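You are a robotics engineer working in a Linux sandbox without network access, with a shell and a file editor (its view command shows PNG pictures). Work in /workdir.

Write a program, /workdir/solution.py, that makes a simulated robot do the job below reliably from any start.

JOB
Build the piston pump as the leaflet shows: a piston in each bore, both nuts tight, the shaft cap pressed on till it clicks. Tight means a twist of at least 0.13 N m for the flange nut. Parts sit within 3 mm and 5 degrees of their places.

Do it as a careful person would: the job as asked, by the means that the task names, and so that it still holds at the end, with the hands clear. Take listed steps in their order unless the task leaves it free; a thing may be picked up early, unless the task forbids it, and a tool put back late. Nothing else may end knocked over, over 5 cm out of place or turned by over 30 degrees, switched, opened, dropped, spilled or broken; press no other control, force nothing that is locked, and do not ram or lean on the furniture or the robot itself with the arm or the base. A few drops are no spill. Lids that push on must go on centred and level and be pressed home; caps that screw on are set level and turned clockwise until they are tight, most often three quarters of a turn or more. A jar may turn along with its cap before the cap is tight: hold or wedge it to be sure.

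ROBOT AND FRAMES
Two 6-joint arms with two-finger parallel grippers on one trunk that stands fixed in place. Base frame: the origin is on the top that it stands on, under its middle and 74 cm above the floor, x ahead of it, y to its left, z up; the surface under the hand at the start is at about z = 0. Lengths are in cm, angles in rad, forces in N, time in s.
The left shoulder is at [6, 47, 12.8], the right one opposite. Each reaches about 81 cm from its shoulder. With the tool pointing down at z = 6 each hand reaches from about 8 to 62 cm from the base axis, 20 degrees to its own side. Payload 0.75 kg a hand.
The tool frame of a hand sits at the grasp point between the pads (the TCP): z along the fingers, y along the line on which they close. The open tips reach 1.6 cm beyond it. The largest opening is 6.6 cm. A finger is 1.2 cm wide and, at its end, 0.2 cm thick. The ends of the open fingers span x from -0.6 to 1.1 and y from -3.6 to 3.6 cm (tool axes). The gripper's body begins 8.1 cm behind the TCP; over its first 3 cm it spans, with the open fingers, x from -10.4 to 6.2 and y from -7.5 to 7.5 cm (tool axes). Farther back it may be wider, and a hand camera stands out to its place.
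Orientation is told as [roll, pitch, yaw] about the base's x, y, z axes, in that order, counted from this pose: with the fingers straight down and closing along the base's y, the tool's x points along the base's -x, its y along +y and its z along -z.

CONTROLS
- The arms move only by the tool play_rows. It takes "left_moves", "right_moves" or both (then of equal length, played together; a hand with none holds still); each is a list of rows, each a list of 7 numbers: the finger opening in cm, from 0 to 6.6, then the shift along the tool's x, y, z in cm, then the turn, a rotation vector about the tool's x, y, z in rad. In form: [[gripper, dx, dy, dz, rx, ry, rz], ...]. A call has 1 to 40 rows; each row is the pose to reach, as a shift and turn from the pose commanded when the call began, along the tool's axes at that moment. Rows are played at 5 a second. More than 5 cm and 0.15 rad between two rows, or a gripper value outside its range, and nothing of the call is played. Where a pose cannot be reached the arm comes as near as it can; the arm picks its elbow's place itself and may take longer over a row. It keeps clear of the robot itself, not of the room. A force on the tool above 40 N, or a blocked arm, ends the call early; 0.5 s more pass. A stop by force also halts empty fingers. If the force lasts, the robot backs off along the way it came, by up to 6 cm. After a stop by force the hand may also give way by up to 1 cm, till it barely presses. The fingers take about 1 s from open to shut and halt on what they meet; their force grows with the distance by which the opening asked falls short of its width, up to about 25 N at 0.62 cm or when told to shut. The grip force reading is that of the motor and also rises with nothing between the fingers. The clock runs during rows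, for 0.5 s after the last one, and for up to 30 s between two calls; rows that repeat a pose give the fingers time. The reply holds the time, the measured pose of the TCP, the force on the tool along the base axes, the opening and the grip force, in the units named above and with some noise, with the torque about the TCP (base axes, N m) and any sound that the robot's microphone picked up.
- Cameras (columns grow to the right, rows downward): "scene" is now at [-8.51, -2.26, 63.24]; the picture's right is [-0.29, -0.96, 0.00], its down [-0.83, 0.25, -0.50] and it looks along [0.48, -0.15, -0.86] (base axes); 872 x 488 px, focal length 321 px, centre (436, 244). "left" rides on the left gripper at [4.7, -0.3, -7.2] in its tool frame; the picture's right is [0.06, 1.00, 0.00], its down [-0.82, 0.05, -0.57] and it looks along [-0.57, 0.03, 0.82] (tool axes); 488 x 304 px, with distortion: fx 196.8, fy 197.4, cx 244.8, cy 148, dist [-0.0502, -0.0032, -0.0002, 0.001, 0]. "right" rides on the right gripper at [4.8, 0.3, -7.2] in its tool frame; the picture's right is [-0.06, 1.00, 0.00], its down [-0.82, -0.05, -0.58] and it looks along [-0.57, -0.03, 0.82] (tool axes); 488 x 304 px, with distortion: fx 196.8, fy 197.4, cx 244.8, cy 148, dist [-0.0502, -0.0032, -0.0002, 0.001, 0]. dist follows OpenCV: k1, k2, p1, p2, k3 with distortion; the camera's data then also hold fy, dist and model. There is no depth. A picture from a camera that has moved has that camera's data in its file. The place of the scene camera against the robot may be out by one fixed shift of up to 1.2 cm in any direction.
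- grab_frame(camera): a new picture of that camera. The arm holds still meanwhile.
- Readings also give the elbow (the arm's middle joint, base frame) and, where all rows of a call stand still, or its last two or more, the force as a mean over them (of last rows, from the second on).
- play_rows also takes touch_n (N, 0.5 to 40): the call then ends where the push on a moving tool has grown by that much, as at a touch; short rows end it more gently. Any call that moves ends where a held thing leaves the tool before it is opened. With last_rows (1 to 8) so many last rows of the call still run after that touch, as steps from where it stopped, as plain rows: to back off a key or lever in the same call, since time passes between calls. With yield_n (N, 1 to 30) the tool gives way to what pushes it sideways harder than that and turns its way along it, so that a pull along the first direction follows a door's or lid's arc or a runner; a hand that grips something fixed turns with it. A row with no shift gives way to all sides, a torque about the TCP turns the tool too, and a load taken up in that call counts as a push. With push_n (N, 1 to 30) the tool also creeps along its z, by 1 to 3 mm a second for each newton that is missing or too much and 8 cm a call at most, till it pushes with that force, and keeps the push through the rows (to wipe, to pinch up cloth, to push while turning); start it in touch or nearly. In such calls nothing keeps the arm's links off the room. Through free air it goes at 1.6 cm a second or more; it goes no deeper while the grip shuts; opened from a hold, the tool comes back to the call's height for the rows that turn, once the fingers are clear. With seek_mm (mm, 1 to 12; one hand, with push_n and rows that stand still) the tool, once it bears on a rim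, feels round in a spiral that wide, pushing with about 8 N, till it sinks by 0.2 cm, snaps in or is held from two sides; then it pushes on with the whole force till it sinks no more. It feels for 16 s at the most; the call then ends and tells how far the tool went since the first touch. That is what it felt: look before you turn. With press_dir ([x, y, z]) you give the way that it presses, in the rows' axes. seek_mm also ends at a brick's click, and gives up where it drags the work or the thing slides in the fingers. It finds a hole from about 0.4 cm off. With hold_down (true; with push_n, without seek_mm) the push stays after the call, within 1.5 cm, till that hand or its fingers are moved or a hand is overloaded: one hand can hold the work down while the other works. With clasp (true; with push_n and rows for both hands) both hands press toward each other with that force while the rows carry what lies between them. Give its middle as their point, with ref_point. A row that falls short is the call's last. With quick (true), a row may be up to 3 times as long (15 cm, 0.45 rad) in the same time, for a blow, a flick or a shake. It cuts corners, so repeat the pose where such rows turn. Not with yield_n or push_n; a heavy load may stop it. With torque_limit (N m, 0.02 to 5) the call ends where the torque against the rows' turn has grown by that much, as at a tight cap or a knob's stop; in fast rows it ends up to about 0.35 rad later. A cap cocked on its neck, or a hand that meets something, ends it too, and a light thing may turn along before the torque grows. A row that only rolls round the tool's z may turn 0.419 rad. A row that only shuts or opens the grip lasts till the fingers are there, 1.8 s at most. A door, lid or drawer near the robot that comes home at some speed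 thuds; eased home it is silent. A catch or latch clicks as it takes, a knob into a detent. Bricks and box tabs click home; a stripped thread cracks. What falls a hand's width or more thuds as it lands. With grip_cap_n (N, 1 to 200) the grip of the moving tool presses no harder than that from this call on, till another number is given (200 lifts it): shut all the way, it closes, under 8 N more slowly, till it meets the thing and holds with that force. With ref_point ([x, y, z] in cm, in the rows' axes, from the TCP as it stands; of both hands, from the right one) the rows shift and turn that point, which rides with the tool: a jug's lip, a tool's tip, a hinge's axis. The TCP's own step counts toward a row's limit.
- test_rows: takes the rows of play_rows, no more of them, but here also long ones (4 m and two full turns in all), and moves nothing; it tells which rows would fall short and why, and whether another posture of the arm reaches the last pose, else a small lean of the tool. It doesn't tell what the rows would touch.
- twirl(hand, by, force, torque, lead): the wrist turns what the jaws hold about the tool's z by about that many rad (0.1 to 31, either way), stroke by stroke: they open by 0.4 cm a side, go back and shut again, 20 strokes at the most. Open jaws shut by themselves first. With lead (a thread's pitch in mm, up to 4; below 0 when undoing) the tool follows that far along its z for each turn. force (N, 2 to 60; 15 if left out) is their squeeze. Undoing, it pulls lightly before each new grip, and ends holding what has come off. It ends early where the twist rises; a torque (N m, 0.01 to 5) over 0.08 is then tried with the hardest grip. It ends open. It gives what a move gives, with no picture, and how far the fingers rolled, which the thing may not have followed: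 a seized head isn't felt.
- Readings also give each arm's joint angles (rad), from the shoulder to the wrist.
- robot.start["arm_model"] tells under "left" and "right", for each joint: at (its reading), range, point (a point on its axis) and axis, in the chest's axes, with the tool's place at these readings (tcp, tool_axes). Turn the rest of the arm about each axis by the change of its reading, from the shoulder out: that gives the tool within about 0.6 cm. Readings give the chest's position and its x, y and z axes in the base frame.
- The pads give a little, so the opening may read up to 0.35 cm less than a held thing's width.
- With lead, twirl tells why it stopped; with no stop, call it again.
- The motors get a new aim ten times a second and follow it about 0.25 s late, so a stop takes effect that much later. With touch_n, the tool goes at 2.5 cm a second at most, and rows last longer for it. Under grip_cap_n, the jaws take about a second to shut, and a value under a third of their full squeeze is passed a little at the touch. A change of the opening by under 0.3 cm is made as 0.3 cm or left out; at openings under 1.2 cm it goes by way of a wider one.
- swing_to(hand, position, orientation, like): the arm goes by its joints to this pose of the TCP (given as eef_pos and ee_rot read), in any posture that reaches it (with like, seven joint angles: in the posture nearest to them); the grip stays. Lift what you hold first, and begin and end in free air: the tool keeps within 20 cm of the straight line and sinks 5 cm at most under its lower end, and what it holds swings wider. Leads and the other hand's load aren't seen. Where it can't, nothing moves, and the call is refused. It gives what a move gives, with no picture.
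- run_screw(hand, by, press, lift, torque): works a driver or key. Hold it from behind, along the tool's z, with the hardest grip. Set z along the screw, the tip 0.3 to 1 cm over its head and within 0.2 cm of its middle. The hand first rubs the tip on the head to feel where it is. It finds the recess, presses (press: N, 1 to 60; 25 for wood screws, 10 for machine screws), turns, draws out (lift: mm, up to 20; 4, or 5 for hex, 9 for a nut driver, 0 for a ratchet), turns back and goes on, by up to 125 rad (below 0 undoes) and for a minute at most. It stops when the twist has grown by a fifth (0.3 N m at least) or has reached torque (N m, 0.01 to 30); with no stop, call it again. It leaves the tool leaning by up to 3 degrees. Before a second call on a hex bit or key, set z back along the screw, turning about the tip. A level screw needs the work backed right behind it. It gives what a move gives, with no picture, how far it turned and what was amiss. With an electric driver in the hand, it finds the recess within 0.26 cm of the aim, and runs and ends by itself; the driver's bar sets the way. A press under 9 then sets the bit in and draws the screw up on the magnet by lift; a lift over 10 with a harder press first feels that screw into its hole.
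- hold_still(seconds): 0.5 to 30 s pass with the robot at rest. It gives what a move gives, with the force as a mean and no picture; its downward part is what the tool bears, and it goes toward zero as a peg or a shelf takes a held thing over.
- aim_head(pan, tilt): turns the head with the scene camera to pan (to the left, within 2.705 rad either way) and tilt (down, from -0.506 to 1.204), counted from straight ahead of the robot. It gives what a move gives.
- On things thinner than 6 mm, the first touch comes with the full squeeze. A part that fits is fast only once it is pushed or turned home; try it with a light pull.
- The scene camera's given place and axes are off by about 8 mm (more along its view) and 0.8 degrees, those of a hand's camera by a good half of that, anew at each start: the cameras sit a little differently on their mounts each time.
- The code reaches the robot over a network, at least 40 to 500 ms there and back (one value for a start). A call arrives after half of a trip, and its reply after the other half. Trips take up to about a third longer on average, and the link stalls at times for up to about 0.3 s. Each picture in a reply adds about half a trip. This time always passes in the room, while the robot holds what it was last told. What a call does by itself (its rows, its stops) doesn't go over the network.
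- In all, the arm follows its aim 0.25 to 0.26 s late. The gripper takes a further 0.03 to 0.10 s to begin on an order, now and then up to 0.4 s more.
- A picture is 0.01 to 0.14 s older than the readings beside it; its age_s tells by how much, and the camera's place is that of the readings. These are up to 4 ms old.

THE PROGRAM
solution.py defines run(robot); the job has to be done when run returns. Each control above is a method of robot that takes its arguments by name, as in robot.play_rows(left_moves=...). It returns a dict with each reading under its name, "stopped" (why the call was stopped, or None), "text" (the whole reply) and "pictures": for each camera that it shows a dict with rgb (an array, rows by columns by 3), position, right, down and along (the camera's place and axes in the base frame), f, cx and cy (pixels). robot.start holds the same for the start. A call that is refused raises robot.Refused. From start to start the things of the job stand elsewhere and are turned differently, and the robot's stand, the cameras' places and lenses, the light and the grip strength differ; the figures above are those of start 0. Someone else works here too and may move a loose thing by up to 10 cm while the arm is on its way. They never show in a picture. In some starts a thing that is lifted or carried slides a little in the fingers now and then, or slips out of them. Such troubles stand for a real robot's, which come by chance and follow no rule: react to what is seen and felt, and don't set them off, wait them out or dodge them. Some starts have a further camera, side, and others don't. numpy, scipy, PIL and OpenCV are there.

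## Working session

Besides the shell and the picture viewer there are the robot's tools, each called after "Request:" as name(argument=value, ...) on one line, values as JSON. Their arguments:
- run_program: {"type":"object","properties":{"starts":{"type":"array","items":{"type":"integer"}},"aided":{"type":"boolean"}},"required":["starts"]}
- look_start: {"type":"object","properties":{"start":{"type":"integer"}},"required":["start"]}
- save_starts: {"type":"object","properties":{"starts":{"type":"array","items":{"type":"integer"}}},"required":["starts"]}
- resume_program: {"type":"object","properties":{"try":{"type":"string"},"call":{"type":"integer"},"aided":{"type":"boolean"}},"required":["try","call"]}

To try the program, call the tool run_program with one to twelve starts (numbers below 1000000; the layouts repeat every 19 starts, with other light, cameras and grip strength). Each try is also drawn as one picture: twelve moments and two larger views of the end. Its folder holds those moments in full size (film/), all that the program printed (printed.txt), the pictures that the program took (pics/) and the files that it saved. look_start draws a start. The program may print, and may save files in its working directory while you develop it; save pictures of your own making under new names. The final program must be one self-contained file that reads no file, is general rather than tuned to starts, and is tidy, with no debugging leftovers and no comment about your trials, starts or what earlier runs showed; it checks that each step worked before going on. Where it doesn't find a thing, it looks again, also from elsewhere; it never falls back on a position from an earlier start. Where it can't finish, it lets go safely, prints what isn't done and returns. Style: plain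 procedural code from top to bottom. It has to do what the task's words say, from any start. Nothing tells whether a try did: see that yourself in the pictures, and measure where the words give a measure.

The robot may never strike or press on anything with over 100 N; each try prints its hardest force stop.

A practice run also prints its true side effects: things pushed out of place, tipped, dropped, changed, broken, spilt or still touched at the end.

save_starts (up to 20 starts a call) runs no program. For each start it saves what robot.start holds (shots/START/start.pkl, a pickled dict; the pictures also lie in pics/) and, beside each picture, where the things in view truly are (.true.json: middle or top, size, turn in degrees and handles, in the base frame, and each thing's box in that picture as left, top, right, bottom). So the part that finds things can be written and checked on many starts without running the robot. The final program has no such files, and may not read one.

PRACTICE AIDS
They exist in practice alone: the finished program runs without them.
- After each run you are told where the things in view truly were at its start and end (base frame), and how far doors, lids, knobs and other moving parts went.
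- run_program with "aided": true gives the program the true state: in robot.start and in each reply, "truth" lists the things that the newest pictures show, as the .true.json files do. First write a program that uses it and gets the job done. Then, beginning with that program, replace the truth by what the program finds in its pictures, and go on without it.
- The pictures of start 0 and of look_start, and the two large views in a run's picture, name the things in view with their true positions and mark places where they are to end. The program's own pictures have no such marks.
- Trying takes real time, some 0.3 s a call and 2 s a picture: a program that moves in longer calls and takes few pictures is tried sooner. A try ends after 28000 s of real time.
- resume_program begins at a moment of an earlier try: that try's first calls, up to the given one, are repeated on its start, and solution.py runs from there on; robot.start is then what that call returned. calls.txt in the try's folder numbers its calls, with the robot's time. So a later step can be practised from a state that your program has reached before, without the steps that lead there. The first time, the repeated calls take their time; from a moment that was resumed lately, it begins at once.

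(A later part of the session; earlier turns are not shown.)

```bash
cd /workdir/dev; cat src/a_geometry.py src/b_arm.py
```

```text
"""Assembles the piston pump with two arms and their hand cameras.

Every thing has an edge model. Fitting these models to the pictures feeds one Kalman filter, which holds the poses
of the things together with the errors of the arms and cameras. Lengths are in cm, angles in rad.
"""
from collections import namedtuple

import cv2
import numpy as np
from scipy.spatial.transform import Rotation

HANDS = ('left', 'right')
ARMS = {}
BODIES = {}
STATE = {}
TURN = 2 * np.pi
inv = np.linalg.inv
norm = np.linalg.norm


class Mishap(Exception):
    """The part that it names is not where it should be, and has to be found again."""


class Stuck(Exception):
    """The job cannot go on."""


# ---------------------------------------------------------------- poses

def frame(position=(0, 0, 0), rotation=(0, 0, 0)):
    pose = np.eye(4)
    pose[:3, :3] = cv2.Rodrigues(np.array(rotation, float))[0]
    pose[:3, 3] = position
    return pose


def upright(x=0.0, y=0.0, z=0.0, yaw=0.0):
    return frame((x, y, z), (0, 0, yaw))


def raised(pose, height):
    return upright(z=height) @ pose


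def twist(pose):
    return np.r_[pose[:3, 3], Rotation.from_matrix(pose[:3, :3]).as_rotvec()]


def adjoint(pose):
    turn = pose[:3, :3]
    return np.block([[turn, np.cross(pose[:3, 3], turn.T).T], [np.zeros((3, 3)), turn]])


def moved(pose, points):
    return points @ pose[:3, :3].T + pose[:3, 3]


def carried(pose, edges):
    return np.c_[moved(pose, edges[:, :3]), edges[:, 3:] @ pose[:3, :3].T]


def yaw_of(pose):
    return np.arctan2(pose[1, 0], pose[0, 0])


def lean_of(pose):
    return np.arccos(np.clip(pose[2, 2], -1, 1))


def levelled(pose):
    return upright(*pose[:3, 3], yaw_of(pose))


def wrapped(angle, period=TURN):
    return (angle + period / 2) % period - period / 2


def grid(xs, ys, zs):
    return np.stack(np.meshgrid(xs, ys, zs), -1).reshape(-1, 3)


def polar(radius, angle):
    return radius * np.cos(angle), radius * np.sin(angle)


# ---------------------------------------------------------------- shapes
# A shape is a list of pieces: ('edge', points with tangents), ('wall', an upright cylinder whose outline depends
# on the view) and ('solid', the faces of a convex volume, which hides edges and is kept clear of).

FACES = 22


def ring(radius, z, x=0.0, y=0.0, start=0.0, end=TURN):
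    count = int(np.clip(max(radius, 1.3) * (end - start) / 0.3, 6, 44))
    angle = start + (end - start) * (np.arange(count) + 0.5) / count
    cos, sin = np.cos(angle), np.sin(angle)
    return [('edge', np.c_[x + radius * cos, y + radius * sin, z + 0 * cos, -sin, cos, 0 * cos])]


def line(first, last, spacing=0.6):
    first, span = np.array(first, float), np.subtract(last, first)
    count = int(np.clip(norm(span) / spacing, 3, 28))
    share = (np.arange(count)[:, None] + 0.5) / count
    return [('edge', np.c_[first + share * span, np.tile(span / norm(span), (count, 1))])]


def outline(corners, z):
    return [piece for k in range(len(corners)) for piece in line((*corners[k - 1], z), (*corners[k], z))]


def solid(faces):
    faces = np.array(faces, float)
    return [('solid', np.resize(faces / norm(faces[:, :3], axis=1, keepdims=True), (FACES, 4)))]


def prism(angles, reaches, bottom, top, x=0.0, y=0.0):
    cos, sin = np.cos(angles), np.sin(angles)
    return solid([*np.c_[cos, sin, 0 * cos, reaches + x * cos + y * sin], (0, 0, 1, top), (0, 0, -1, -bottom)])


def cuboid(length, width, bottom, top, x=0.0, y=0.0):
    return prism(np.arange(4) * TURN / 4, np.array([length, width, length, width]) / 2, bottom, top, x, y)


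def block(length, width, bottom, top, x=0.0, y=0.0):
    corners = [(x + a * length / 2, y + b * width / 2) for a, b in ((-1, -1), (1, -1), (1, 1), (-1, 1))]
    return outline(corners, top) + cuboid(length, width, bottom, top, x, y)


def rod(radius, bottom, top, x=0.0, y=0.0):
    return [('wall', (x, y, radius, bottom, top))] + prism(np.arange(20) * TURN / 20, radius * 0.99, bottom, top, x, y)


def disc(radius, bottom, top, x=0.0, y=0.0):
    return rod(radius, bottom, top, x, y) + ring(radius, top, x, y) + ring(radius, bottom, x, y)


def seven_holes(radius, z):
    return [piece for k in range(7) for piece in ring(radius, z, *polar(BORE_CIRCLE, k * TURN / 7))]


def flange(bottom, top):
    bend = np.arccos((4.0 - 1.6) / STUD)
    pieces = []
    for z in (bottom, top):
        for side, base in ((1, 0.0), (-1, np.pi)):
            pieces += ring(1.6, z, side * STUD, 0, base - bend, base + bend)
            pieces += ring(4.0, z, 0, 0, base + bend, base + np.pi - bend)
            for flank in (base + bend, base - bend):
                x, y = polar(1.6, flank)
                pieces += line((*polar(4.0, flank), z), (side * STUD + x, y, z))
    half = np.array([-bend, -0.8, -0.4, 0, 0.4, 0.8, bend, 1.45, 1.69])
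    angles = np.r_[half, half + np.pi]
    return pieces + prism(angles, np.maximum(4.0, STUD * np.abs(np.cos(angles)) + 1.6) - 0.03, bottom, top)


def fingers(opening):
    pieces = []
    for side in (1, -1):
        y = opening / 2
        pieces += line((0.915, side * (y + 0.299), 1.4), (1.505, side * (y + 1.616), -1.6), 0.22)
        pieces += line((0.0, side * (y - 0.009), 1.628), (0.75, side * (y + 0.007), 1.66), 0.15)
        pieces += line((-0.195, side * (y + 0.019), 1.4), (-2.318, side * (y + 0.605), -4.4), 0.22)
        pieces += solid([(0, 0, 1, 1.6), (0, 0, -1, 7.0), (1, 0, 0.197, 1.17), (-1, 0, 0.366, 0.69),
                         (0, -side, -0.101, -y - 0.18), (0, side, 0.439, y + 0.89)])
        pieces += cuboid(2.6, 2.5, -7.0, -2.6, 1.3, side * (y + 1.7))
    return pieces


STUD = 6.8
BORE_CIRCLE = 2.1
PISTON_SOCKETS = [(-6, -2), (-2, -2), (2, -2), (6, -2), (-4, 2), (0, 2), (4, 2)]
HEXAGON = [polar(0.98, (k + 0.5) * TURN / 6) for k in range(6)]
SHAPES = {
    'base': block(22, 12, 0, 1.2) + flange(1.2, 4.0) + rod(0.79, 4.0, 5.5) + ring(0.66, 5.6)
    + [piece for x in (-1, 1) for piece in rod(0.49, 4.0, 6.9, x * STUD) + ring(0.41, 7.0, x * STUD)
       + cuboid(1.5, 2.0, 1.2, 2.8, x * 2.1, -4.2) + ring(0.75, 1.3, x * 10, 5) + ring(0.75, 1.3, x * 10, -5)],
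    'plate rack': block(25, 8, 0, 1.2) + [piece for x in (-8.5, 0, 8.5) for piece in rod(1.3, 1.2, 2.4, x)[1:]],
    'piston rack': block(17, 8.4, 0, 1.2) + [piece for at in PISTON_SOCKETS for piece in block(2.4, 2.4, 1.2, 3, *at)],
    'shaft rack': block(16, 9, 0, 1.2) + block(3.2, 3.2, 1.2, 4, 5.5, 2.2),
    'valve plate': disc(2.88, 0, 0.6) + ring(0.91, 0.6)
    + [piece for r in (1.83, 2.36) for a in (0, np.pi) for piece in ring(r, 0.6, start=a + 0.5, end=a + 2.6)],
    'barrel': disc(2.88, 0, 3.97) + rod(1.0, 4, 5) + ring(1.0, 5) + ring(0.87, 5) + seven_holes(0.6, 3.97),
    'collar': disc(1.49, 0, 0.9) + rod(1.25, 0.9, 1.4) + ring(1.25, 1.4) + ring(1.09, 1.4),
    'retainer': disc(2.88, 0, 0.4) + ring(1.325, 0.4) + seven_holes(0.61, 0.4),
    'piston': disc(0.79, 4.27, 4.7) + rod(0.52, 3.5, 4.27) + ring(0.48, 3.45) + disc(0.545, 0.03, 3.04),
    'shaft': rod(0.79, 0.1, 10.7) + ring(0.72, 10.78) + ring(0.75, 0.05),
    'thrust plate': disc(2.88, 0, 0.6) + ring(0.91, 0.6),
    'bearing': disc(1.74, 0, 1.1) + ring(0.87, 1.1) + ring(1.12, 1.1) + ring(1.43, 1.1),
    'housing': flange(0, 1.2) + disc(3.58, 1.2, 7.8) + disc(2.39, 7.8, 9.8) + ring(0.95, 9.8)
    + ring(0.54, 1.2, STUD) + ring(0.54, 1.2, -STUD),
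    'nut': rod(1.09, 0, 0.2) + ring(1.09, 0.2) + ring(0.5, 1.4) + prism(np.arange(6) * TURN / 6, 0.84, 0, 1.4)
    + outline(HEXAGON, 1.4) + [piece for corner in HEXAGON for piece in line((*corner, 0.3), (*corner, 1.3))],
    'cap': disc(1.09, 0, 1.9),
    'leaflet': [piece for x in (-21, 21) for piece in line((x, 0, 0), (x, 15.3, 26.4), 1.5)]
    + line((-21, 0, 0.1), (21, 0, 0.1), 1.5) + line((-21, 15.3, 26.4), (21, 15.3, 26.4), 1.5)
    + solid([(1, 0, 0, 21), (-1, 0, 0, 21), (0, 0, -1, 0), (0, 0, 1, 26.5), (0, -26.4, 15.3, 0), (0, 26.5, 3.7, 511)]),
}
# The flanks of lying steel mirror the table, so that it looks slimmer than it is.
SLIM = {'piston': rod(0.33, 0.03, 3.1) + ring(0.33, 0.03) + rod(0.5, 3.5, 4.27) + rod(0.76, 4.27, 4.7) + ring(0.76, 4.7),
        'shaft': disc(0.47, 0.1, 10.7)}
RACKS = {
    'plate rack': {'valve plate': (-8.5, 0, 2.4), 'retainer': (0, 0, 2.4), 'thrust plate': (8.5, 0, 2.4)},
    'piston rack': {f'piston {k + 1}': (*at, 1.2) for k, at in enumerate(PISTON_SOCKETS)},
    'shaft rack': {'collar': (-5.5, 2.2, 1.2), 'bearing': (0, 2.0, 1.2), 'shaft': (5.5, 2.2, 1.2),
                   'nut 1': (-5.5, -2.6, 1.2), 'nut 2': (-0.5, -2.6, 1.2), 'cap': (4.5, -2.8, 1.2)},
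}
# A part's width between the pads, the height at which they pinch it, how far the fingertips reach past that, the
# opening to come with, its own height, and how many turned poses of it look the same.
Part = namedtuple('Part', 'width pinch depth opening height symmetry')
ROUND = 42
PARTS = {'valve plate': Part(5.76, 0.35, 0.25, 6.6, 0.6, 2), 'barrel': Part(5.76, 3.1, 0.9, 6.6, 5.0, 7),
         'collar': Part(2.98, 0.6, 0.35, 4.0, 1.4, ROUND), 'retainer': Part(5.76, 0.2, 0.4, 6.6, 0.4, 7),
         'piston': Part(1.38, 4.48, 1.25, 3.0, 4.7, ROUND), 'shaft': Part(1.58, 7.4, 1.1, 2.8, 10.8, ROUND),
         'thrust plate': Part(5.76, 0.3, 0.4, 6.6, 0.6, ROUND), 'bearing': Part(3.48, 0.65, 0.4, 4.5, 1.1, ROUND),
         'housing': Part(4.78, 9.0, 0.8, 6.2, 9.8, 2), 'nut': Part(1.68, 0.9, 0.5, 2.8, 1.4, 6),
         'cap': Part(2.18, 1.3, 0.7, 3.2, 1.9, ROUND)}


def kind_of(name):
    return name.rstrip(' 1234567')


def part_of(name):
    return PARTS[kind_of(name)]


def pieces_of(shape, kind):
    return [data for sort, data in shape if sort == kind]


# ---------------------------------------------------------------- arm geometry

LOWEST = np.array([-2.95, -1.70, 0.10, -2.95, 0.15, -2.92])
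HIGHEST = np.array([2.95, 1.17, 3.00, 2.95, 2.15, 2.92])
POINTING_DOWN = np.diag([-1.0, 1.0, -1.0, 1.0])


def about_y(angle):
    cos, sin = np.cos(angle), np.sin(angle)
    return np.array([[cos, 0, sin], [0, 1, 0], [-sin, 0, cos]])


def about_z(angle):
    cos, sin = np.cos(angle), np.sin(angle)
    return np.array([[cos, -sin, 0], [sin, cos, 0], [0, 0, 1]])


def links(hand, q):
    """The tool's pose at these joint angles, with a point on each joint's axis and the axes."""
    upper = about_z(q[0]) @ about_y(q[1])
    fore = upper @ about_y(q[2]) @ about_z(q[3])
    tool = np.eye(4)
    tool[:3, :3] = fore @ about_y(q[4]) @ about_z(q[5])
    shoulder = ARMS[hand]['shoulder']
    elbow = shoulder + upper @ (6, 0, 30)
    wrist = elbow + 30 * fore[:, 2]
    tool[:3, 3] = wrist + 20 * tool[:3, 2]
    return (tool, np.array([shoulder, shoulder, elbow, wrist, wrist, wrist]),
            np.array([(0, 0, 1), upper[:, 1], upper[:, 1], fore[:, 2], fore[:, 1], tool[:3, 2]]))


def joints_for(hand, tool):
    wrist = tool[:3, 3] - 20 * tool[:3, 2] - ARMS[hand]['shoulder']
    upper, crank = np.hypot(6, 30), np.arctan2(6, 30)
    bend = np.arccos(np.clip((wrist @ wrist - upper ** 2 - 900) / (60 * upper), -1, 1))
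    waist = np.arctan2(wrist[1], wrist[0])
    rise = np.arctan2(np.hypot(*wrist[:2]), wrist[2]) - np.arctan2(30 * np.sin(bend), upper + 30 * np.cos(bend))
    rest = (about_z(waist) @ about_y(rise + bend)).T @ tool[:3, :3]
    return np.array([waist, rise - crank, bend + crank, np.arctan2(rest[1, 2], rest[0, 2]),
                     np.arccos(np.clip(rest[2, 2], -1, 1)), np.arctan2(rest[2, 1], -rest[2, 0])])


def in_range(q, margin=0.0):
    return bool(np.all(q > LOWEST + margin) and np.all(q < HIGHEST - margin) and q[2] > 0.45 + margin)


def error_terms(q):
    """How the eight error parameters (six offsets, and the sag of shoulder and elbow) show in the joints."""
    terms = np.eye(6, 8)
    terms[2, 7] = np.sin(q[1] + q[2]) - 0.8
    terms[1, 6] = np.sin(q[1] + 0.2) + 0.6 * terms[2, 7] - 0.4
    return terms


def true_tool(hand, q):
    """Where the tool truly is when the motors read q."""
    arm = ARMS[hand]
    tool = links(hand, q + error_terms(q) @ arm['errors'][:8])[0]
    return frame(arm['errors'][8:11]) @ tool @ frame(arm['errors'][11:14], arm['errors'][14:])


def motor_angles(hand, tool):
    """What the motors must read for the tool to be truly at this pose."""
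    errors = ARMS[hand]['errors']
    q = joints_for(hand, frame(-errors[8:11]) @ tool @ inv(frame(errors[11:14], errors[14:])))
    return q - error_terms(q) @ errors[:8]


def tool_pose(position, heading, tilt=0.0):
    """The tool at a position, its camera looking along the heading, its fingers tilted that way from straight down."""
    return upright(*position, heading) @ frame(rotation=(0, -tilt, 0)) @ POINTING_DOWN


def bearing_from(hand, point):
    shoulder = ARMS[hand]['shoulder']
    return np.arctan2(point[1] - shoulder[1], point[0] - shoulder[0])


def range_from(hand, point):
    return norm(point[:2] - ARMS[hand]['shoulder'][:2])


# ---------------------------------------------------------------- the filter

SLOT = 6
DRIFT = np.array([0.06, 0.06, 0.06, 0.003, 0.003, 0.003])
ARM_DOUBT = np.r_[0.015, 0.015, 0.015, 0.03, 0.03, 0.03, 0.008, 0.008, 0.6, 0.6, 0.6, DRIFT]
MOUNT_DOUBT = (0.3, 0.3, 0.55, 0.006, 0.006, 0.006)
MOUNTS = {'left': frame((4.76, -0.28, -7.15), (-0.4898, -0.4619, 1.4594)),
          'right': frame((4.76, 0.29, -7.15), (-0.4686, -0.4981, 1.5740))}


def new_slot(size):
    used = len(STATE['cov'])
    STATE['cov'] = np.pad(STATE['cov'], (0, size))
    return slice(used, used + size)


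def forget(slot, doubt):
    STATE['cov'][slot, :] = 0
    STATE['cov'][:, slot] = 0
    STATE['cov'][slot, slot] = np.diag(np.square(doubt))


def about(pose, doubt):
    """A doubt that is given in a frame which is placed relative to a body."""
    return adjoint(pose) * doubt


def loosen(name, doubt):
    slot, spread = BODIES[name]['slot'], np.diag(doubt) if np.ndim(doubt) == 1 else doubt
    STATE['cov'][slot, slot] += spread @ spread.T


def place_body(name, parent, pose, doubt):
    """Enters a body, or enters it anew, at a pose relative to its parent: another body, a hand or the room (None)."""
    slot = BODIES[name]['slot'] if name in BODIES else STATE['spare'].pop() if STATE['spare'] else new_slot(SLOT)
    BODIES[name] = {'parent': parent, 'pose': pose, 'slot': slot}
    forget(slot, doubt)


def pose_of(name):
    if name is None:
        return np.eye(4)
    if name in ARMS:
        return true_tool(name, ARMS[name]['q'])
    return pose_of(BODIES[name]['parent']) @ BODIES[name]['pose']


def sensitivity(name):
    """How a body's pose in the room changes with the filter's state."""
    if name is None:
        return np.zeros((6, len(STATE['cov'])))
    if name in BODIES:
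        result = sensitivity(BODIES[name]['parent'])
        result[:, BODIES[name]['slot']] += adjoint(pose_of(name))
        return result
    arm = ARMS[name]
    terms = error_terms(arm['q'])
    _, points, axes = links(name, arm['q'] + terms @ arm['errors'][:8])
    result = sensitivity(None)
    result[:, arm['slot']] = np.c_[np.c_[np.cross(points, axes), axes].T @ terms, np.eye(6, 3), adjoint(pose_of(name))]
    return result


def relative(name, other):
    """A body's pose as seen from another, how that changes with the state, and its covariance."""
    pose = pose_of(name)
    change = adjoint(inv(pose)) @ (sensitivity(name) - sensitivity(other))
    return inv(pose_of(other)) @ pose, change, change @ STATE['cov'] @ change.T + 1e-9 * np.eye(6)


def take_in(name, other, pose, cov):
    """Updates the filter with a better pose and covariance of one body relative to another."""
    _, change, prior = relative(name, other)
    gain = STATE['cov'] @ change.T @ inv(prior)
    for _ in range(3):
        step = gain @ twist(inv(pose_of(name)) @ pose_of(other) @ pose)
        for arm in ARMS.values():
            arm['errors'] = arm['errors'] + step[arm['slot']]
        for body in BODIES.values():
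            body['pose'] = body['pose'] @ frame(step[body['slot']][:3], step[body['slot']][3:])
    result = STATE['cov'] - gain @ (prior - cov) @ gain.T
    STATE['cov'] = (result + result.T) / 2


def let_drift(hand, keep):
    """The part of an arm's error that its model does not explain fades and is renewed as the arm moves."""
    arm = ARMS[hand]
    slot = slice(arm['slot'].stop - SLOT, arm['slot'].stop)
    arm['errors'][-SLOT:] *= keep
    STATE['cov'][slot, :] *= keep
    STATE['cov'][:, slot] *= keep
    STATE['cov'][slot, slot] += np.diag((1 - keep ** 2) * DRIFT ** 2)


def read_tool(reply, hand):
    turn = Rotation.from_euler('xyz', reply[hand + '_ee_rot']).as_rotvec()
    return frame(reply[hand + '_eef_pos'], turn) @ POINTING_DOWN


def note(reply):
    for hand, arm in ARMS.items():
        q = joints_for(hand, read_tool(reply, hand))
        let_drift(hand, np.exp(-0.002 - norm(q - arm['q']) / 0.5))
        arm['q'], arm['width'] = q, reply[hand + '_width']
    sounds = reply['text'].partition('heard:')[2]
    STATE['clicks'] += 'click' in sounds or 'snap' in sounds
    return reply


def begin(robot):
    start = robot.start
    BODIES.clear()
    STATE.update(robot=robot, cov=np.zeros((0, 0)), spare=[], clicks=0, busy=None, last_seen={}, leads=[],
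                 stock={'barrel', 'housing', *(part for parts in RACKS.values() for part in parts)})
    for hand in HANDS:
        arm = ARMS[hand] = {'shoulder': np.round(np.add(start['chest position'], start['arm_model'][hand]['point'][1]), 1),
                            'errors': np.zeros(len(ARM_DOUBT)), 'slot': new_slot(len(ARM_DOUBT)), 'trims': {},
                            'width': start[hand + '_width'], 'opening': OPEN, 'held': None, 'in step': False}
        tool = read_tool(start, hand)
        arm['q'] = arm['command'] = joints_for(hand, tool)
        arm['camera shift'] = start['pictures'][hand]['position'] - (tool @ MOUNTS[hand])[:3, 3]
        forget(arm['slot'], ARM_DOUBT)
        place_body(hand + ' camera', hand, MOUNTS[hand], MOUNT_DOUBT)
        place_body(hand + ' fingers', hand, np.eye(4), np.full(6, 1e-4))


# ---------------------------------------------------------------- moving

OPEN = 6.6
# How far a command has to lead its joint to lower or to raise the angle, and how that grows with the arm's reach.
LEAD = np.array([[-4, -32, -14, -4, -5, -4], [4, -2, 1, 4, 6, 4]]) / 1000
LEAD_PER_CM = np.array([[0, -0.85, 0, 0, 0, 0], [0, -0.4, 0, 0, 0, 0]]) / 1000
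ROWS_PER_CALL = 28


def rows_through(hand, commands, openings):
    """Pairs of opening and joint command, with steps that are too long for a row split up."""
    steps, last = [], ARMS[hand]['command']
    for opening, q in zip(openings, commands):
        change = twist(inv(links(hand, last)[0]) @ links(hand, q)[0])
        longest_turn = 0.4 if np.array_equal(q[:5], last[:5]) else 0.135
        count = 1 + int(max(norm(change[:3]) / 4.5, norm(change[3:]) / longest_turn))
        steps += [(opening, between) for between in np.linspace(last, q, count + 1)[1:]]
        last = q
    return steps


def has_let_slip(hand):
    arm = ARMS[hand]
    return arm['held'] and arm['width'] < part_of(arm['held']).width - 0.7


def send(hand, commands, openings=(), **options):
    """Plays joint commands as rows. The first rows may have openings of their own; the others have the arm's."""
    arm = ARMS[hand]
    steps = rows_through(hand, commands, [*openings] + [arm['opening']] * len(commands))
    while True:
        batch, steps = steps[:ROWS_PER_CALL], steps[ROWS_PER_CALL:]
        back = inv(links(hand, arm['command'])[0])
        rows = [[float(opening), *twist(back @ links(hand, q)[0]).tolist()] for opening, q in batch]
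        reply = note(STATE['robot'].play_rows(**{hand + '_moves': rows}, **options))
        arm['command'] = arm['q'] if reply['stopped'] else batch[-1][1]
        arm['in step'] &= not reply['stopped']
        if has_let_slip(hand):
            raise Mishap(arm['held'])
        if reply['stopped'] or not steps:
            return reply


def leads(hand, q):
    """The leads that lower, hold and raise each joint's angle in this posture."""
    lower, higher = LEAD + LEAD_PER_CM * (range_from(hand, links(hand, q)[1][3]) - 35)
    return np.array([lower, (lower + higher) / 2, higher])


def follow(hand, path, trim=0.0, **options):
    """Runs through joint angles, with each command leading its joint by what friction takes in that direction."""
    rest, way, commands = ARMS[hand]['q'], np.ones(6, int), []
    for q in path:
        going = np.abs(q - rest) > 0.0008
        way, rest = np.where(going, 2 * (q > rest), way), np.where(going, q, rest)
        commands.append(q + leads(hand, q)[way, np.arange(6)] + trim)
    return send(hand, commands, **options)


def timed(hand, path, speed):
    """Resamples a dense joint path into rows of at most that many cm, easing in and out."""
    tools = [links(hand, q)[0] for q in path]
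    steps = np.array([twist(inv(a) @ b) for a, b in zip(tools, tools[1:])])
    lengths = np.maximum(norm(steps[:, :3], axis=1) / speed, norm(steps[:, 3:], axis=1) / 0.095)
    along = np.r_[0, np.cumsum(lengths + 1e-9)]
    count = int(np.ceil(along[-1] + min(1.4, along[-1] * 0.7)))
    pace = np.minimum(1, 0.45 * np.minimum(np.arange(count) + 1, np.arange(count, 0, -1)))
    marks = np.cumsum(pace) / pace.sum() * along[-1]
    return np.array([np.interp(marks, along, column) for column in np.transpose(path)]).T


def straight(hand, first, last):
    """Joint angles along a straight line between two true poses of the tool."""
    change = twist(inv(first) @ last)
    count = 2 + int(max(norm(change[:3]), norm(change[3:]) * 15))
    return [motor_angles(hand, first @ frame(change[:3] * k, change[3:] * k)) for k in np.linspace(0, 1, count)]


def slide(hand, tool, speed=2.0):
    return follow(hand, timed(hand, straight(hand, pose_of(hand), tool), speed))


def set_grip(hand, opening):
    ARMS[hand]['opening'] = opening
    return send(hand, [ARMS[hand]['command']] * 2)


def get_in_step(hand):
    """Rows count from the commanded pose, which is known only roughly after a stop. A swing sets it exactly."""
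    arm = ARMS[hand]
    q = np.clip(arm['q'], LOWEST, HIGHEST) - (0, 0.02, 0, 0, 0, 0)
    goal = links(hand, q)[0] @ POINTING_DOWN
    try:
        reply = note(STATE['robot'].swing_to(
            hand=hand, position=goal[:3, 3].tolist(), like=np.insert(q, 2, 0).tolist(),
            orientation=Rotation.from_matrix(goal[:3, :3]).as_euler('xyz').tolist()))
    except STATE['robot'].Refused:
        return
    arm['command'], arm['in step'] = arm['q'] if reply['stopped'] else q, not reply['stopped']
```

```bash
cd /workdir/dev; cat src/c_vision.py src/d_find.py
```

```text
# ---------------------------------------------------------------- fitting edge models to pictures

BORDER = np.array([26, 16])
RANDOM = np.random.default_rng(0)


def has_toppled(name):
    return not BODIES[name]['parent'] and is_lying(BODIES[name]['pose'])


def shape_of(name):
    if kind_of(name) in SLIM and has_toppled(name):
        return SLIM[kind_of(name)]
    if kind_of(name) in SHAPES:
        return SHAPES[kind_of(name)]
    return fingers(ARMS[BODIES[name]['parent']]['width']) if name.endswith('fingers') else []


def solids_of(names, origin):
    """The faces of these bodies' solids, in the frame whose pose is given."""
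    found = [np.zeros((0, FACES, 4))]
    for name in names:
        faces = np.array(pieces_of(shape_of(name), 'solid')).reshape(-1, FACES, 4)
        pose = inv(origin) @ pose_of(name)
        normals = faces[..., :3] @ pose[:3, :3].T
        found.append(np.dstack([normals, faces[..., 3] + normals @ pose[:3, 3]]))
    return np.concatenate(found)


def hidden(points, eye, solids, skip, grow):
    """Which points the solids hide from the eye. Each line of sight starts a little way off its point."""
    sight = eye - points
    start = points + skip * sight / norm(sight, axis=1, keepdims=True)
    normals = solids[..., :3].reshape(-1, 3).T.astype(np.float32)
    outside = start.astype(np.float32) @ normals - (solids[..., 3].ravel() + grow).astype(np.float32)
    rate = sight.astype(np.float32) @ normals
    crossing = (-outside / np.where(np.abs(rate) < 1e-6, 1e-6, rate)).reshape(len(points), -1, FACES)
    entering = (rate <= -1e-6).reshape(crossing.shape)
    return (np.where(entering, crossing, 0).max(2, initial=0) < np.where(entering, 1, crossing).min(2, initial=1)).any(1)


def edges_of(name, eye):
    """A body's edges as points with tangents, its outlines as seen from the eye included (all in its own frame)."""
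    shape, lying = shape_of(name), has_toppled(name)
    edges = pieces_of(shape, 'edge')
    for x, y, radius, bottom, top in pieces_of(shape, 'wall'):
        facing = np.arctan2(eye[1] - y, eye[0] - x)
        spread = np.arccos(radius / max(radius, np.hypot(eye[0] - x, eye[1] - y)))
        for angle in (facing + spread, facing - spread) if spread > 0.3 and (lying or top - bottom > 0.8) else ():
            foot = np.add((x, y), polar(radius, angle))
            edges += pieces_of(line((*foot, bottom), (*foot, top), 0.12 if lying else 0.4), 'edge')
    return np.vstack(edges)


def children(name):
    return [other for other, body in BODIES.items() if body['parent'] == name]


def project(view, points):
    return points[..., :2] / np.maximum(points[..., 2:], 1.0) * view['focal'] + view['centre']


def sample(image, pixels, how=cv2.INTER_LINEAR):
    return cv2.remap(image, pixels.astype(np.float32), None, how, borderMode=cv2.BORDER_CONSTANT)


def visible_edges(view, name):
    """The edges of a body, and for a rack those of its parts, that the picture should show; and their share of all."""
    origin = pose_of(name)
    camera = inv(origin) @ pose_of(view['camera'])
    group = [name] + (children(name) if name in RACKS else [])
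    edges = []
    for member in group:
        pose = inv(origin) @ pose_of(member)
        edges.append(carried(pose, edges_of(member, (inv(pose) @ camera)[:3, 3])))
    edges = np.vstack(edges)
    if not name.endswith('fingers'):
        edges = edges[~hidden(edges[:, :3], camera[:3, 3], solids_of(group, origin), 0.08, -0.01)]
    total = len(edges)
    points = moved(inv(camera), edges[:, :3])
    edges = edges[(points[:, 2] > 2) & (sample(view['valid'], project(view, points)[None])[0] > 0.99)]
    others = solids_of([other for other in BODIES if other not in group], origin)
    if len(edges):
        edges = edges[~hidden(edges[:, :3], camera[:3, 3], others, 0.35, 0.1)]
    return edges, len(edges) / max(total, 1)


def linearised(view, edges, pose):
    """The edges' pixels and unit normals, and how the pixels move with the body's pose."""
    points = moved(pose, edges[:, :3])
    scale = view['focal'][:, None] / points[:, 2, None, None]
    by_point = scale * np.concatenate([np.tile(np.eye(2), (len(points), 1, 1)), -points[:, :2, None] / points[:, 2:, None]], 2)
    by_shift = by_point @ pose[:3, :3]
    along = (by_shift @ edges[:, 3:, None])[..., 0]
    normals = np.c_[-along[:, 1], along[:, 0]] / (norm(along, axis=1, keepdims=True) + 1e-9)
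    return project(view, points), normals, np.concatenate([by_shift, np.cross(edges[:, None, :3], by_shift)], 2)


def doubled(normals):
    return np.stack([normals[..., 0] ** 2 - normals[..., 1] ** 2, 2 * normals[..., 0] * normals[..., 1]], -1)


def edge_field(view, blur):
    if blur not in view['fields']:
        view['fields'][blur] = cv2.GaussianBlur(view['fields'][0], (0, 0), blur)
    return view['fields'][blur]


def likely_poses(view, edges, pose, cov):
    """Samples poses from the prior and narrows them down to those whose edges fall on edges of the picture."""
    edges = edges[::1 + len(edges) // 220]
    _, normals, motion = linearised(view, edges, pose)
    stiffness = np.einsum('nki,nkj->ij', motion, motion) / len(edges)
    reach = np.sqrt(np.trace(stiffness @ cov))
    if reach < 0.8:
        return [pose]
    prior, weights = inv(cov), doubled(normals)
    trials = RANDOM.standard_normal((int(np.clip(reach * 150, 300, 2000)), 6)) @ np.linalg.cholesky(cov).T * 1.3
    blurs = [blur for blur in (4, 2.5, 1.5, 0.8) if blur < max(0.9, reach / 2.5)] + [0.8]
    for blur in blurs:
        points = edges[:, :3] + trials[:, None, :3] + np.cross(trials[:, None, 3:], edges[:, :3])
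        scores = (sample(edge_field(view, blur), project(view, moved(pose, points))) * weights).mean((1, 2))
        scores -= 0.0008 * np.einsum('ki,ij,kj->k', trials, prior, trials)
        best = []
        for trial in trials[np.argsort(-scores)[:200]]:
            gaps = np.array(best).reshape(-1, 6) - trial
            if len(best) < 16 and np.all(np.einsum('ki,ij,kj->k', gaps, stiffness, gaps) > (0.6 + blur / 2) ** 2):
                best.append(trial)
        step = np.linalg.cholesky(inv(3 * prior + 4 * stiffness / blur ** 2))
        trials = np.vstack([best, np.repeat(best, 30, 0) + RANDOM.standard_normal((len(best) * 30, 6)) @ step.T])
    return [pose] + [pose @ frame(trial[:3], trial[3:]) for trial in best[:4]]


def nearest_edges(view, pixels, normals, window):
    """How far along its normal each point finds an edge of the picture, and how clear that edge is."""
    steps = np.arange(-window - 1, window + 1.01, 0.5)
    strip = sample(view['image'], pixels[:, None] + normals[:, None] * steps[:, None], cv2.INTER_CUBIC)
    slope, steps = norm(strip[:, 2:] - strip[:, :-2], axis=2), steps[2:-2]
    before, middle, after = slope[:, :-2], slope[:, 1:-1], slope[:, 2:]
    merit = (middle >= before) * (middle > after) * np.sqrt(middle) * np.exp(-0.75 * (steps / window) ** 2)
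    pick = np.arange(len(pixels)), merit.argmax(1)
    bend = np.minimum(before[pick] - 2 * middle[pick] + after[pick], -1e-6)
    offsets = steps[pick[1]] + np.clip(0.25 * (before[pick] - after[pick]) / bend, -0.25, 0.25)
    agreement = (sample(view['fields'][0], (pixels + normals * offsets[:, None])[None])[0] * doubled(normals)).sum(1)
    return offsets, (merit[pick] > 0) * np.clip(1.6 * agreement - 0.1, 0, 1)


def refined(view, edges, pose, prior_pose, cov):
    """Pulls a pose onto the picture's edges. Gives its merit, the share of edges found, the pose and its covariance."""
    prior = inv(cov)
    worth = min(1, 50 / len(edges)) / 0.3 ** 2
    for window in (3, 2.5, 2, 2, 1.5):
        pixels, normals, motion = linearised(view, edges, pose)
        offsets, clarity = nearest_edges(view, pixels, normals, window)
        slopes = np.einsum('nk,nki->ni', normals, motion)
        away, step = twist(inv(prior_pose) @ pose), np.zeros(6)
        for _ in range(3):
            weights = worth * clarity / (1 + ((offsets - slopes @ step) / (0.35 * window)) ** 2)
            known = prior + slopes.T @ (slopes * weights[:, None])
            step = np.linalg.solve(known, slopes.T @ (weights * offsets) - prior @ away)
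        pose = pose @ frame(step[:3], step[3:])
    support = np.mean(clarity * np.exp(-((offsets - slopes @ step) / 0.9) ** 2))
    return support - 0.002 * (away + step) @ prior @ (away + step), support, pose, inv(known)


def best_fit(view, name, search=None):
    """Fits one body. The search for it spans the filter's doubt, or at most the given one."""
    edges, share = visible_edges(view, name)
    if len(edges) < 12:
        return {'merit': 0.0, 'support': 0.0, 'share': 0.0}
    pose, _, cov = relative(name, view['camera'])
    span = cov if search is None else inv(inv(cov) + np.diag(np.array(search) ** -2.0))
    fits = [refined(view, edges, guess, pose, cov) for guess in likely_poses(view, edges, pose, span)]
    return dict(zip(('merit', 'support', 'pose', 'cov'), max(fits, key=lambda found: found[0])), share=share, count=len(edges))


def fit(view, name, least=0.45, search=None):
    """Fits one body and, if enough of its edges are there, takes the result into the filter."""
    found = best_fit(view, name, search)
    if found['merit'] >= least:
        take_in(name, view['camera'], found['pose'], found['cov'])
    return found['merit'] >= least


def evidence(view):
    """How far a picture bears out the whole scene: edges that are there count for it, and missing ones against it."""
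    total = 0
    for name, body in BODIES.items():
        known = kind_of(name) in SHAPES and name != 'leaflet' and body['parent'] not in RACKS
        edges = visible_edges(view, name)[0] if known else []
        if len(edges):
            pixels, normals, _ = linearised(view, edges, inv(pose_of(view['camera'])) @ pose_of(name))
            offsets, clarity = nearest_edges(view, pixels, normals, 1.5)
            total += np.sum(clarity * np.exp(-(offsets / 0.9) ** 2) - 0.3)
    return total


def evidence_with(view, name, found):
    """The evidence with a body at a fitted pose. A body gains nothing here by borrowing the edges of another."""
    body = BODIES[name]
    pose, body['pose'] = body['pose'], inv(pose_of(body['parent'])) @ pose_of(view['camera']) @ found['pose']
    total, body['pose'] = evidence(view), pose
    return total


def track(view, name, *shifts):
    """Fits a body that may have shifted in one of these ways. It has, if that explains the picture clearly better."""
    found, cov = best_fit(view, name), STATE['cov']
    kept = cov
    for shift in shifts:
        STATE['cov'] = cov.copy()
        loosen(name, shift)
        shifted = best_fit(view, name)
        if shifted['merit'] > max(found['merit'] + 0.07, 0.45):
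            if evidence_with(view, name, shifted) > evidence_with(view, name, found) + 0.08 * found['count']:
                found, kept = shifted, STATE['cov']
    STATE['cov'] = kept
    if found['merit'] >= 0.4:
        take_in(name, view['camera'], found['pose'], found['cov'])
    return found['merit'] >= 0.4


def view_of(hand, picture):
    """Undistorts a hand camera's picture and works out its edge directions."""
    axes = Rotation.from_matrix(np.transpose([picture['right'], picture['down'], picture['along']])).as_rotvec()
    ARMS[hand]['q'] = joints_for(hand, frame(picture['position'] - ARMS[hand]['camera shift'], axes) @ inv(MOUNTS[hand]))
    lens = np.array([[picture['f'], 0, picture['cx']], [0, picture.get('fy', picture['f']), picture['cy']], [0, 0, 1]])
    pinhole = lens.copy()
    pinhole[:2, 2] += BORDER
    rgb = np.asarray(picture['rgb'], np.float32)
    size = tuple((rgb.shape[1::-1] + 2 * BORDER).tolist())
    source = cv2.initUndistortRectifyMap(lens, np.array(picture.get('dist', np.zeros(5))), None, pinhole, size, cv2.CV_32FC2)[0]
    valid = cv2.erode(sample(np.ones(rgb.shape[:2], np.float32), source), np.ones((7, 7)))
    image = cv2.GaussianBlur(cv2.remap(rgb, source, None, cv2.INTER_CUBIC, borderMode=cv2.BORDER_REPLICATE), (0, 0), 0.55)
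    evened = 255 * (np.maximum(cv2.GaussianBlur(image, (0, 0), 0.5) + 12, 0) / 255) ** 0.7
    across, down = cv2.Sobel(evened, -1, 1, 0) / 8, cv2.Sobel(evened, -1, 0, 1) / 8
    field = np.dstack([(across ** 2 - down ** 2).sum(2), (2 * across * down).sum(2)])
    field *= (valid / ((across ** 2 + down ** 2).sum(2) + 6.0 ** 2))[..., None]
    return {'hand': hand, 'camera': hand + ' camera', 'q': ARMS[hand]['q'], 'image': image, 'valid': valid,
            'fields': {0: field}, 'focal': np.diag(pinhole)[:2], 'centre': pinhole[:2, 2]}


def look(hand):
    return view_of(hand, STATE['robot'].grab_frame(camera=hand)['pictures'][hand])


# ---------------------------------------------------------------- finding things

ON_TABLE = (5, 5, 0.02, 0.001, 0.001, 0.3)
IN_RACK = (0.05, 0.05, 0.02, 0.005, 0.005, 0.05)
SEATED = (0.06, 0.06, 0.03, 0.015, 0.015, 0.2)
GUIDED = (0.06, 0.06, 0.25, 0.012, 0.012, 0.2)
PERCHED = (0.08, 0.08, 0.15, 0.07, 0.07, 0.2)
NUDGED = np.array([0.5, 0.5, 0.02, 0.003, 0.003, 0.08])
PAINTED = {'base': ('blue', 22, 12), 'plate rack': ('green', 25, 8), 'piston rack': ('green', 17, 8.4), 'shaft rack': ('green', 16, 9)}
HUES = {'green': (80, 185), 'blue': (195, 240)}
LANDMARKS = (*PAINTED, 'barrel', 'housing')


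def camera_of(view):
    return true_tool(view['hand'], view['q']) @ BODIES[view['camera']]['pose']


def on_plane(view, pixels, height):
    camera = pose_of(view['camera'])
    rays = np.c_[(pixels - view['centre']) / view['focal'], np.ones(len(pixels))] @ camera[:3, :3].T
    return camera[:3, 3] + rays * (height - camera[2, 3]) / np.minimum(rays[:, 2:], -0.01)


def in_work_area(points):
    return np.min([norm(points[..., :2] - arm['shoulder'][:2], axis=-1) for arm in ARMS.values()], 0) < 76


def painted(view, colour):
    hue, saturation, value = cv2.split(cv2.cvtColor(np.maximum(view['image'], 0), cv2.COLOR_RGB2HSV))
    mask = (hue > HUES[colour][0]) & (hue < HUES[colour][1]) & (saturation > 0.2) & (value > 35) & (view['valid'] > 0)
    return mask.astype(np.uint8)


def ends_painted(view, name, pose):
    """From -1 to 1: whether a rack's paint reaches to its ends and no farther. By their edges alone, the sockets of a
    rack that is turned round and shifted can fit nearly as well."""
    colour, length, width = PAINTED[name]
    mask, across = painted(view, colour).astype(np.float32), np.linspace(-0.4, 0.4, 7) * width
    inside, outside = (moved(pose, grid(np.array([-1, 1]) * (length / 2 + beyond), across, (z,))) for beyond, z in ((-0.6, 1.2), (0.8, 0)))
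    return sample(mask, project(view, inside)[None]).mean() - sample(mask, project(view, outside)[None]).mean()


def patches(view, colour):
    """Patches of a paint as rectangles on the table: middle, direction, length and width."""
    mask = cv2.morphologyEx(painted(view, colour), cv2.MORPH_CLOSE, np.ones((3, 3)))
    found = []
    for contour in cv2.findContours(mask, cv2.RETR_EXTERNAL, cv2.CHAIN_APPROX_NONE)[0]:
        points = on_plane(view, contour[:, 0], 1.2)
        if cv2.contourArea(contour) > 150 and in_work_area(points).all():
            middle, sides, angle = cv2.minAreaRect(points[:, :2].astype(np.float32))
            if 4 < min(sides) < 18 and 8 < max(sides) < 31:
                found.append((np.array(middle), np.radians(angle + 90 * (sides[1] > sides[0])), max(sides), min(sides)))
    return found


def drop_body(name):
    for child in children(name):
        drop_body(child)
    STATE['spare'].append(BODIES.pop(name)['slot'])


def lose(name):
    """Forgets a thing that is not where it was, but not where to begin looking for it."""
    STATE['leads'] = [lead for lead in STATE['leads'] if lead[1] != name]
    if name in BODIES:
        STATE['last_seen'].update(dict.fromkeys([name, *children(name)], pose_of(name)[:3, 3]))
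        drop_body(name)


def enter(name, pose):
    """Enters a thing that stands on the table, a rack together with its parts."""
    place_body(name, None, pose, ON_TABLE)
    for part, position in RACKS.get(name, {}).items():
        if part in STATE['stock']:
            place_body(part, name, frame(position), IN_RACK)


def choose(view, guesses):
    """Tries (name, pose) guesses on a picture and keeps the best, if it is good and clearly the best at its place.
    Guesses that are nearly good enough become leads for a closer look."""
    results = []
    for name, pose in guesses:
        enter(name, pose)
        found = best_fit(view, name, (0.6, 0.6, 0.6, 0.03, 0.03, 0.05))
        drop_body(name)
        if found['merit'] > 0.38 and found['share'] > 0.6:
            bonus = 0.2 * ends_painted(view, name, found['pose']) if name in RACKS else 0
            results.append((found['merit'] + bonus, name, pose, found))
    results.sort(key=lambda result: -result[0])
    for rank, name, pose, found in results[:1]:
        rivals = [other[0] for other in results if name in RACKS and norm(twist(inv(found['pose']) @ other[3]['pose'])) > 1.5]
        if found['merit'] > 0.5 and rank > max(rivals, default=0) + 0.08:
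            enter(name, pose)
            take_in(name, view['camera'], found['pose'], found['cov'])
    STATE['leads'] += [(rank, name, pose[:3, 3]) for rank, name, pose, _ in results if name not in BODIES]


def seen_at(view, points, spots):
    """A body's points in the camera's frame, for each (x, y, z, yaw) spot in the room at which it may stand."""
    flat = np.exp(1j * spots[:, 3:]) * (points[:, 0] + 1j * points[:, 1])
    return moved(inv(camera_of(view)), np.dstack([flat.real, flat.imag, points[:, 2] + 0 * flat.real]) + spots[:, None, :3])


def agreement(view, edges, spots, blur):
    """How well the picture bears out these edges at each spot."""
    scores = [[]]
    for first in range(0, len(spots), 4000):
        points, ahead = (seen_at(view, edges[:, :3] + step * edges[:, 3:], spots[first:first + 4000]) for step in (0, 0.1))
        pixels = project(view, points)
        along = project(view, ahead) - pixels
        weights = -doubled(along / (norm(along, axis=2, keepdims=True) + 1e-9))
        scores.append(((sample(edge_field(view, blur), pixels) * weights).sum(2) * (points[..., 2] > 2)).mean(1))
    return np.concatenate(scores)


def circles_of(edges):
    """The edges that stay the same as a part turns about its axis."""
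    return edges[(np.abs((edges[:, :2] * edges[:, 3:5]).sum(1)) < 1e-6) & (edges[:, 5] == 0)]


def round_guesses(view, name, height=0.0):
    """Where on the table a round part may stand, judged by the circles on top of it."""
    rows, columns = np.mgrid[8:view['image'].shape[0] - 8:1.5, 8:view['image'].shape[1] - 8:1.5]
    edges = np.vstack(pieces_of(shape_of_kind(name), 'edge'))
    top = edges[:, 2].max()
    circles = circles_of(edges[edges[:, 2] > 0.75 * top])
    points = on_plane(view, np.c_[columns.ravel(), rows.ravel()], height + top)
    points = points[in_work_area(points) & (norm(points - pose_of(view['camera'])[:3, 3], axis=1) < 70)]
    spots = np.c_[points[:, :2], np.full(len(points), height), np.zeros(len(points))]
    circles = circles[::1 + len(circles) // 60]
    scores = agreement(view, circles, spots, 0.8)
    guesses = []
    while len(guesses) < 6 and scores.max(initial=0) > 0.2:
        spot = spots[scores.argmax()]
        scores[norm(spots - spot, axis=1) < 1.5] = 0
        turned = spot + np.outer(np.arange(0, TURN / part_of(name).symmetry, 0.06), (0, 0, 0, 1))
        guesses.append(upright(*turned[agreement(view, edges[edges[:, 2] > 0], turned, 0.8).argmax()]))
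    return guesses


def shape_of_kind(name):
    return SHAPES[kind_of(name)]


def places_of(names):
    return [pose_of(name)[:3, 3] for name in names if name in BODIES]


def is_near(point, places, distance):
    return any(norm(place[:2] - point[:2]) < distance for place in places)


def is_taken(point, name):
    """Whether something other than this thing stands at a place on the table."""
    return clearance(np.array([[*point[:2], 0.5]]), obstacles([name, 'leaflet'])[1:]) < 1


def survey(view):
    """Fits the things that are known and looks for the others."""
    loose = [name for name in LANDMARKS if name in BODIES and BODIES[name]['parent'] is None]
    shares = {name: visible_edges(view, name)[1] for name in loose}
    for name in sorted(loose, key=lambda known: (known not in PAINTED, -shares[known])):
        plain = shares[name] > 0.75 and norm(relative(name, view['camera'])[0][:3, 3]) < 55
        if shares[name] > 0.4 and not fit(view, name, 0.42) and plain and name != 'base' and not track(view, name, NUDGED):
            lose(name)
    for colour in HUES:
        for middle, direction, length, width in patches(view, colour):
            names = [name for name, paint in PAINTED.items() if paint[0] == colour]
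            missing = [name for name in names if name not in BODIES and not is_near(middle, places_of(names), 8)]
            # From above, the retainer on its rack looks like the barrel.
            if missing and 'barrel' in STATE['stock'] and is_near(middle, places_of(['barrel']), 5):
                drop_body('barrel')
            choose(view, [(name, upright(*middle, 0, direction + flip) @ upright(shift))
                          for name in missing for flip in (0, np.pi) for shift in (-2, 0, 2)
                          if -1.5 < length - PAINTED[name][1] < 3 and -1.2 < width - PAINTED[name][2] < 4])
            STATE['leads'] += [(0.3, name, np.array([*middle, 0])) for name in missing]
    for name in ('barrel', 'housing'):
        if name in loose and name in BODIES and name in STATE['stock'] and is_taken(pose_of(name)[:3, 3], name):
            drop_body(name)
        if name not in BODIES and name in STATE['stock']:
            choose(view, [(name, pose) for pose in round_guesses(view, name) if not is_taken(pose[:3, 3], name)])


def print_map(view):
    """Positive where the picture shows printed paper, negative on bare floor and on colours."""
    _, saturation, value = cv2.split(cv2.cvtColor(np.maximum(view['image'], 0), cv2.COLOR_RGB2HSV))
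    busy = cv2.blur((norm(view['fields'][0], axis=2) > 0.55).astype(np.float32), (13, 13))
    grey = np.clip((0.32 - cv2.GaussianBlur(saturation, (0, 0), 1.5)) / 0.06, 0, 1)
    rating = grey * np.clip(busy * 5 - 0.2, -0.2, 1) - (1 - grey)
    return cv2.GaussianBlur((rating * (value > 50) * view['valid']).astype(np.float32), (0, 0), 3)


def find_leaflet(views):
    """Finds the leaflet's stand, so that the arms can keep clear of it. It stands behind the pump's base."""
    base = pose_of('base')
    spots = np.mgrid[-45:46:2.5, 10:61:2.5, 0:1, -0.8:0.81:0.1].reshape(4, -1).T
    spots = np.c_[moved(base, spots[:, :3]), spots[:, 3] + yaw_of(base)]
    face = np.array([(x, 15.3 * up, 26.4 * up) for x in np.linspace(-19, 19, 6) for up in (0.08, 0.36, 0.64, 0.92)])
    edges = np.vstack(pieces_of(SHAPES['leaflet'], 'edge'))
    maps = [print_map(view) for view in views]
    for blur, keep, scatter in ((0, 100, 2.0), (4, 60, 1.2), (2.5, 20, 0.6), (1.5, 10, 0.3), (0.8, 1, 0)):
        scores = 0
        for view, printed in zip(views, maps):
            points = seen_at(view, face, spots)
            scores += (sample(printed, project(view, points)) * (points[..., 2] > 2)).mean(1)
            scores += 1.5 * agreement(view, edges, spots, blur) if blur else 0
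        spots = np.repeat(spots[np.argsort(-scores)[:keep]], 2000 // keep, 0)
        spots += RANDOM.standard_normal(spots.shape) * (1, 1, 0, 0.04) * scatter
    if scores.max() > 0.4:
        place_body('leaflet', 'base', inv(base) @ upright(*spots[0]), np.full(6, 1e-4))
    return scores.max() > 0.4


def face_base(views):
    """The base's outline is the same either way round. Its yellow ports tell its front."""
    ports = np.array([(x, y, 2.4) for x in (-2.1, 2.1) for y in (-4.9, -4.5, -4.1)])
    front = 0
    for view in views:
        for side in (1, -1):
            points = moved(inv(camera_of(view)) @ pose_of('base'), ports * (1, side, 1))
            red, green, blue = sample(view['image'], project(view, points)[None])[0].T
            front += side * np.sum(np.maximum(2 * green - red - blue - 25, 0) * (red > green) * (points[:, 2] > 2))
    if front < 0:
        slot, signs = BODIES['base']['slot'], np.array([-1, -1, 1, -1, -1, 1])
        BODIES['base']['pose'] = BODIES['base']['pose'] @ upright(yaw=np.pi)
        STATE['cov'][slot, :] *= signs[:, None]
        STATE['cov'][:, slot] *= signs
```

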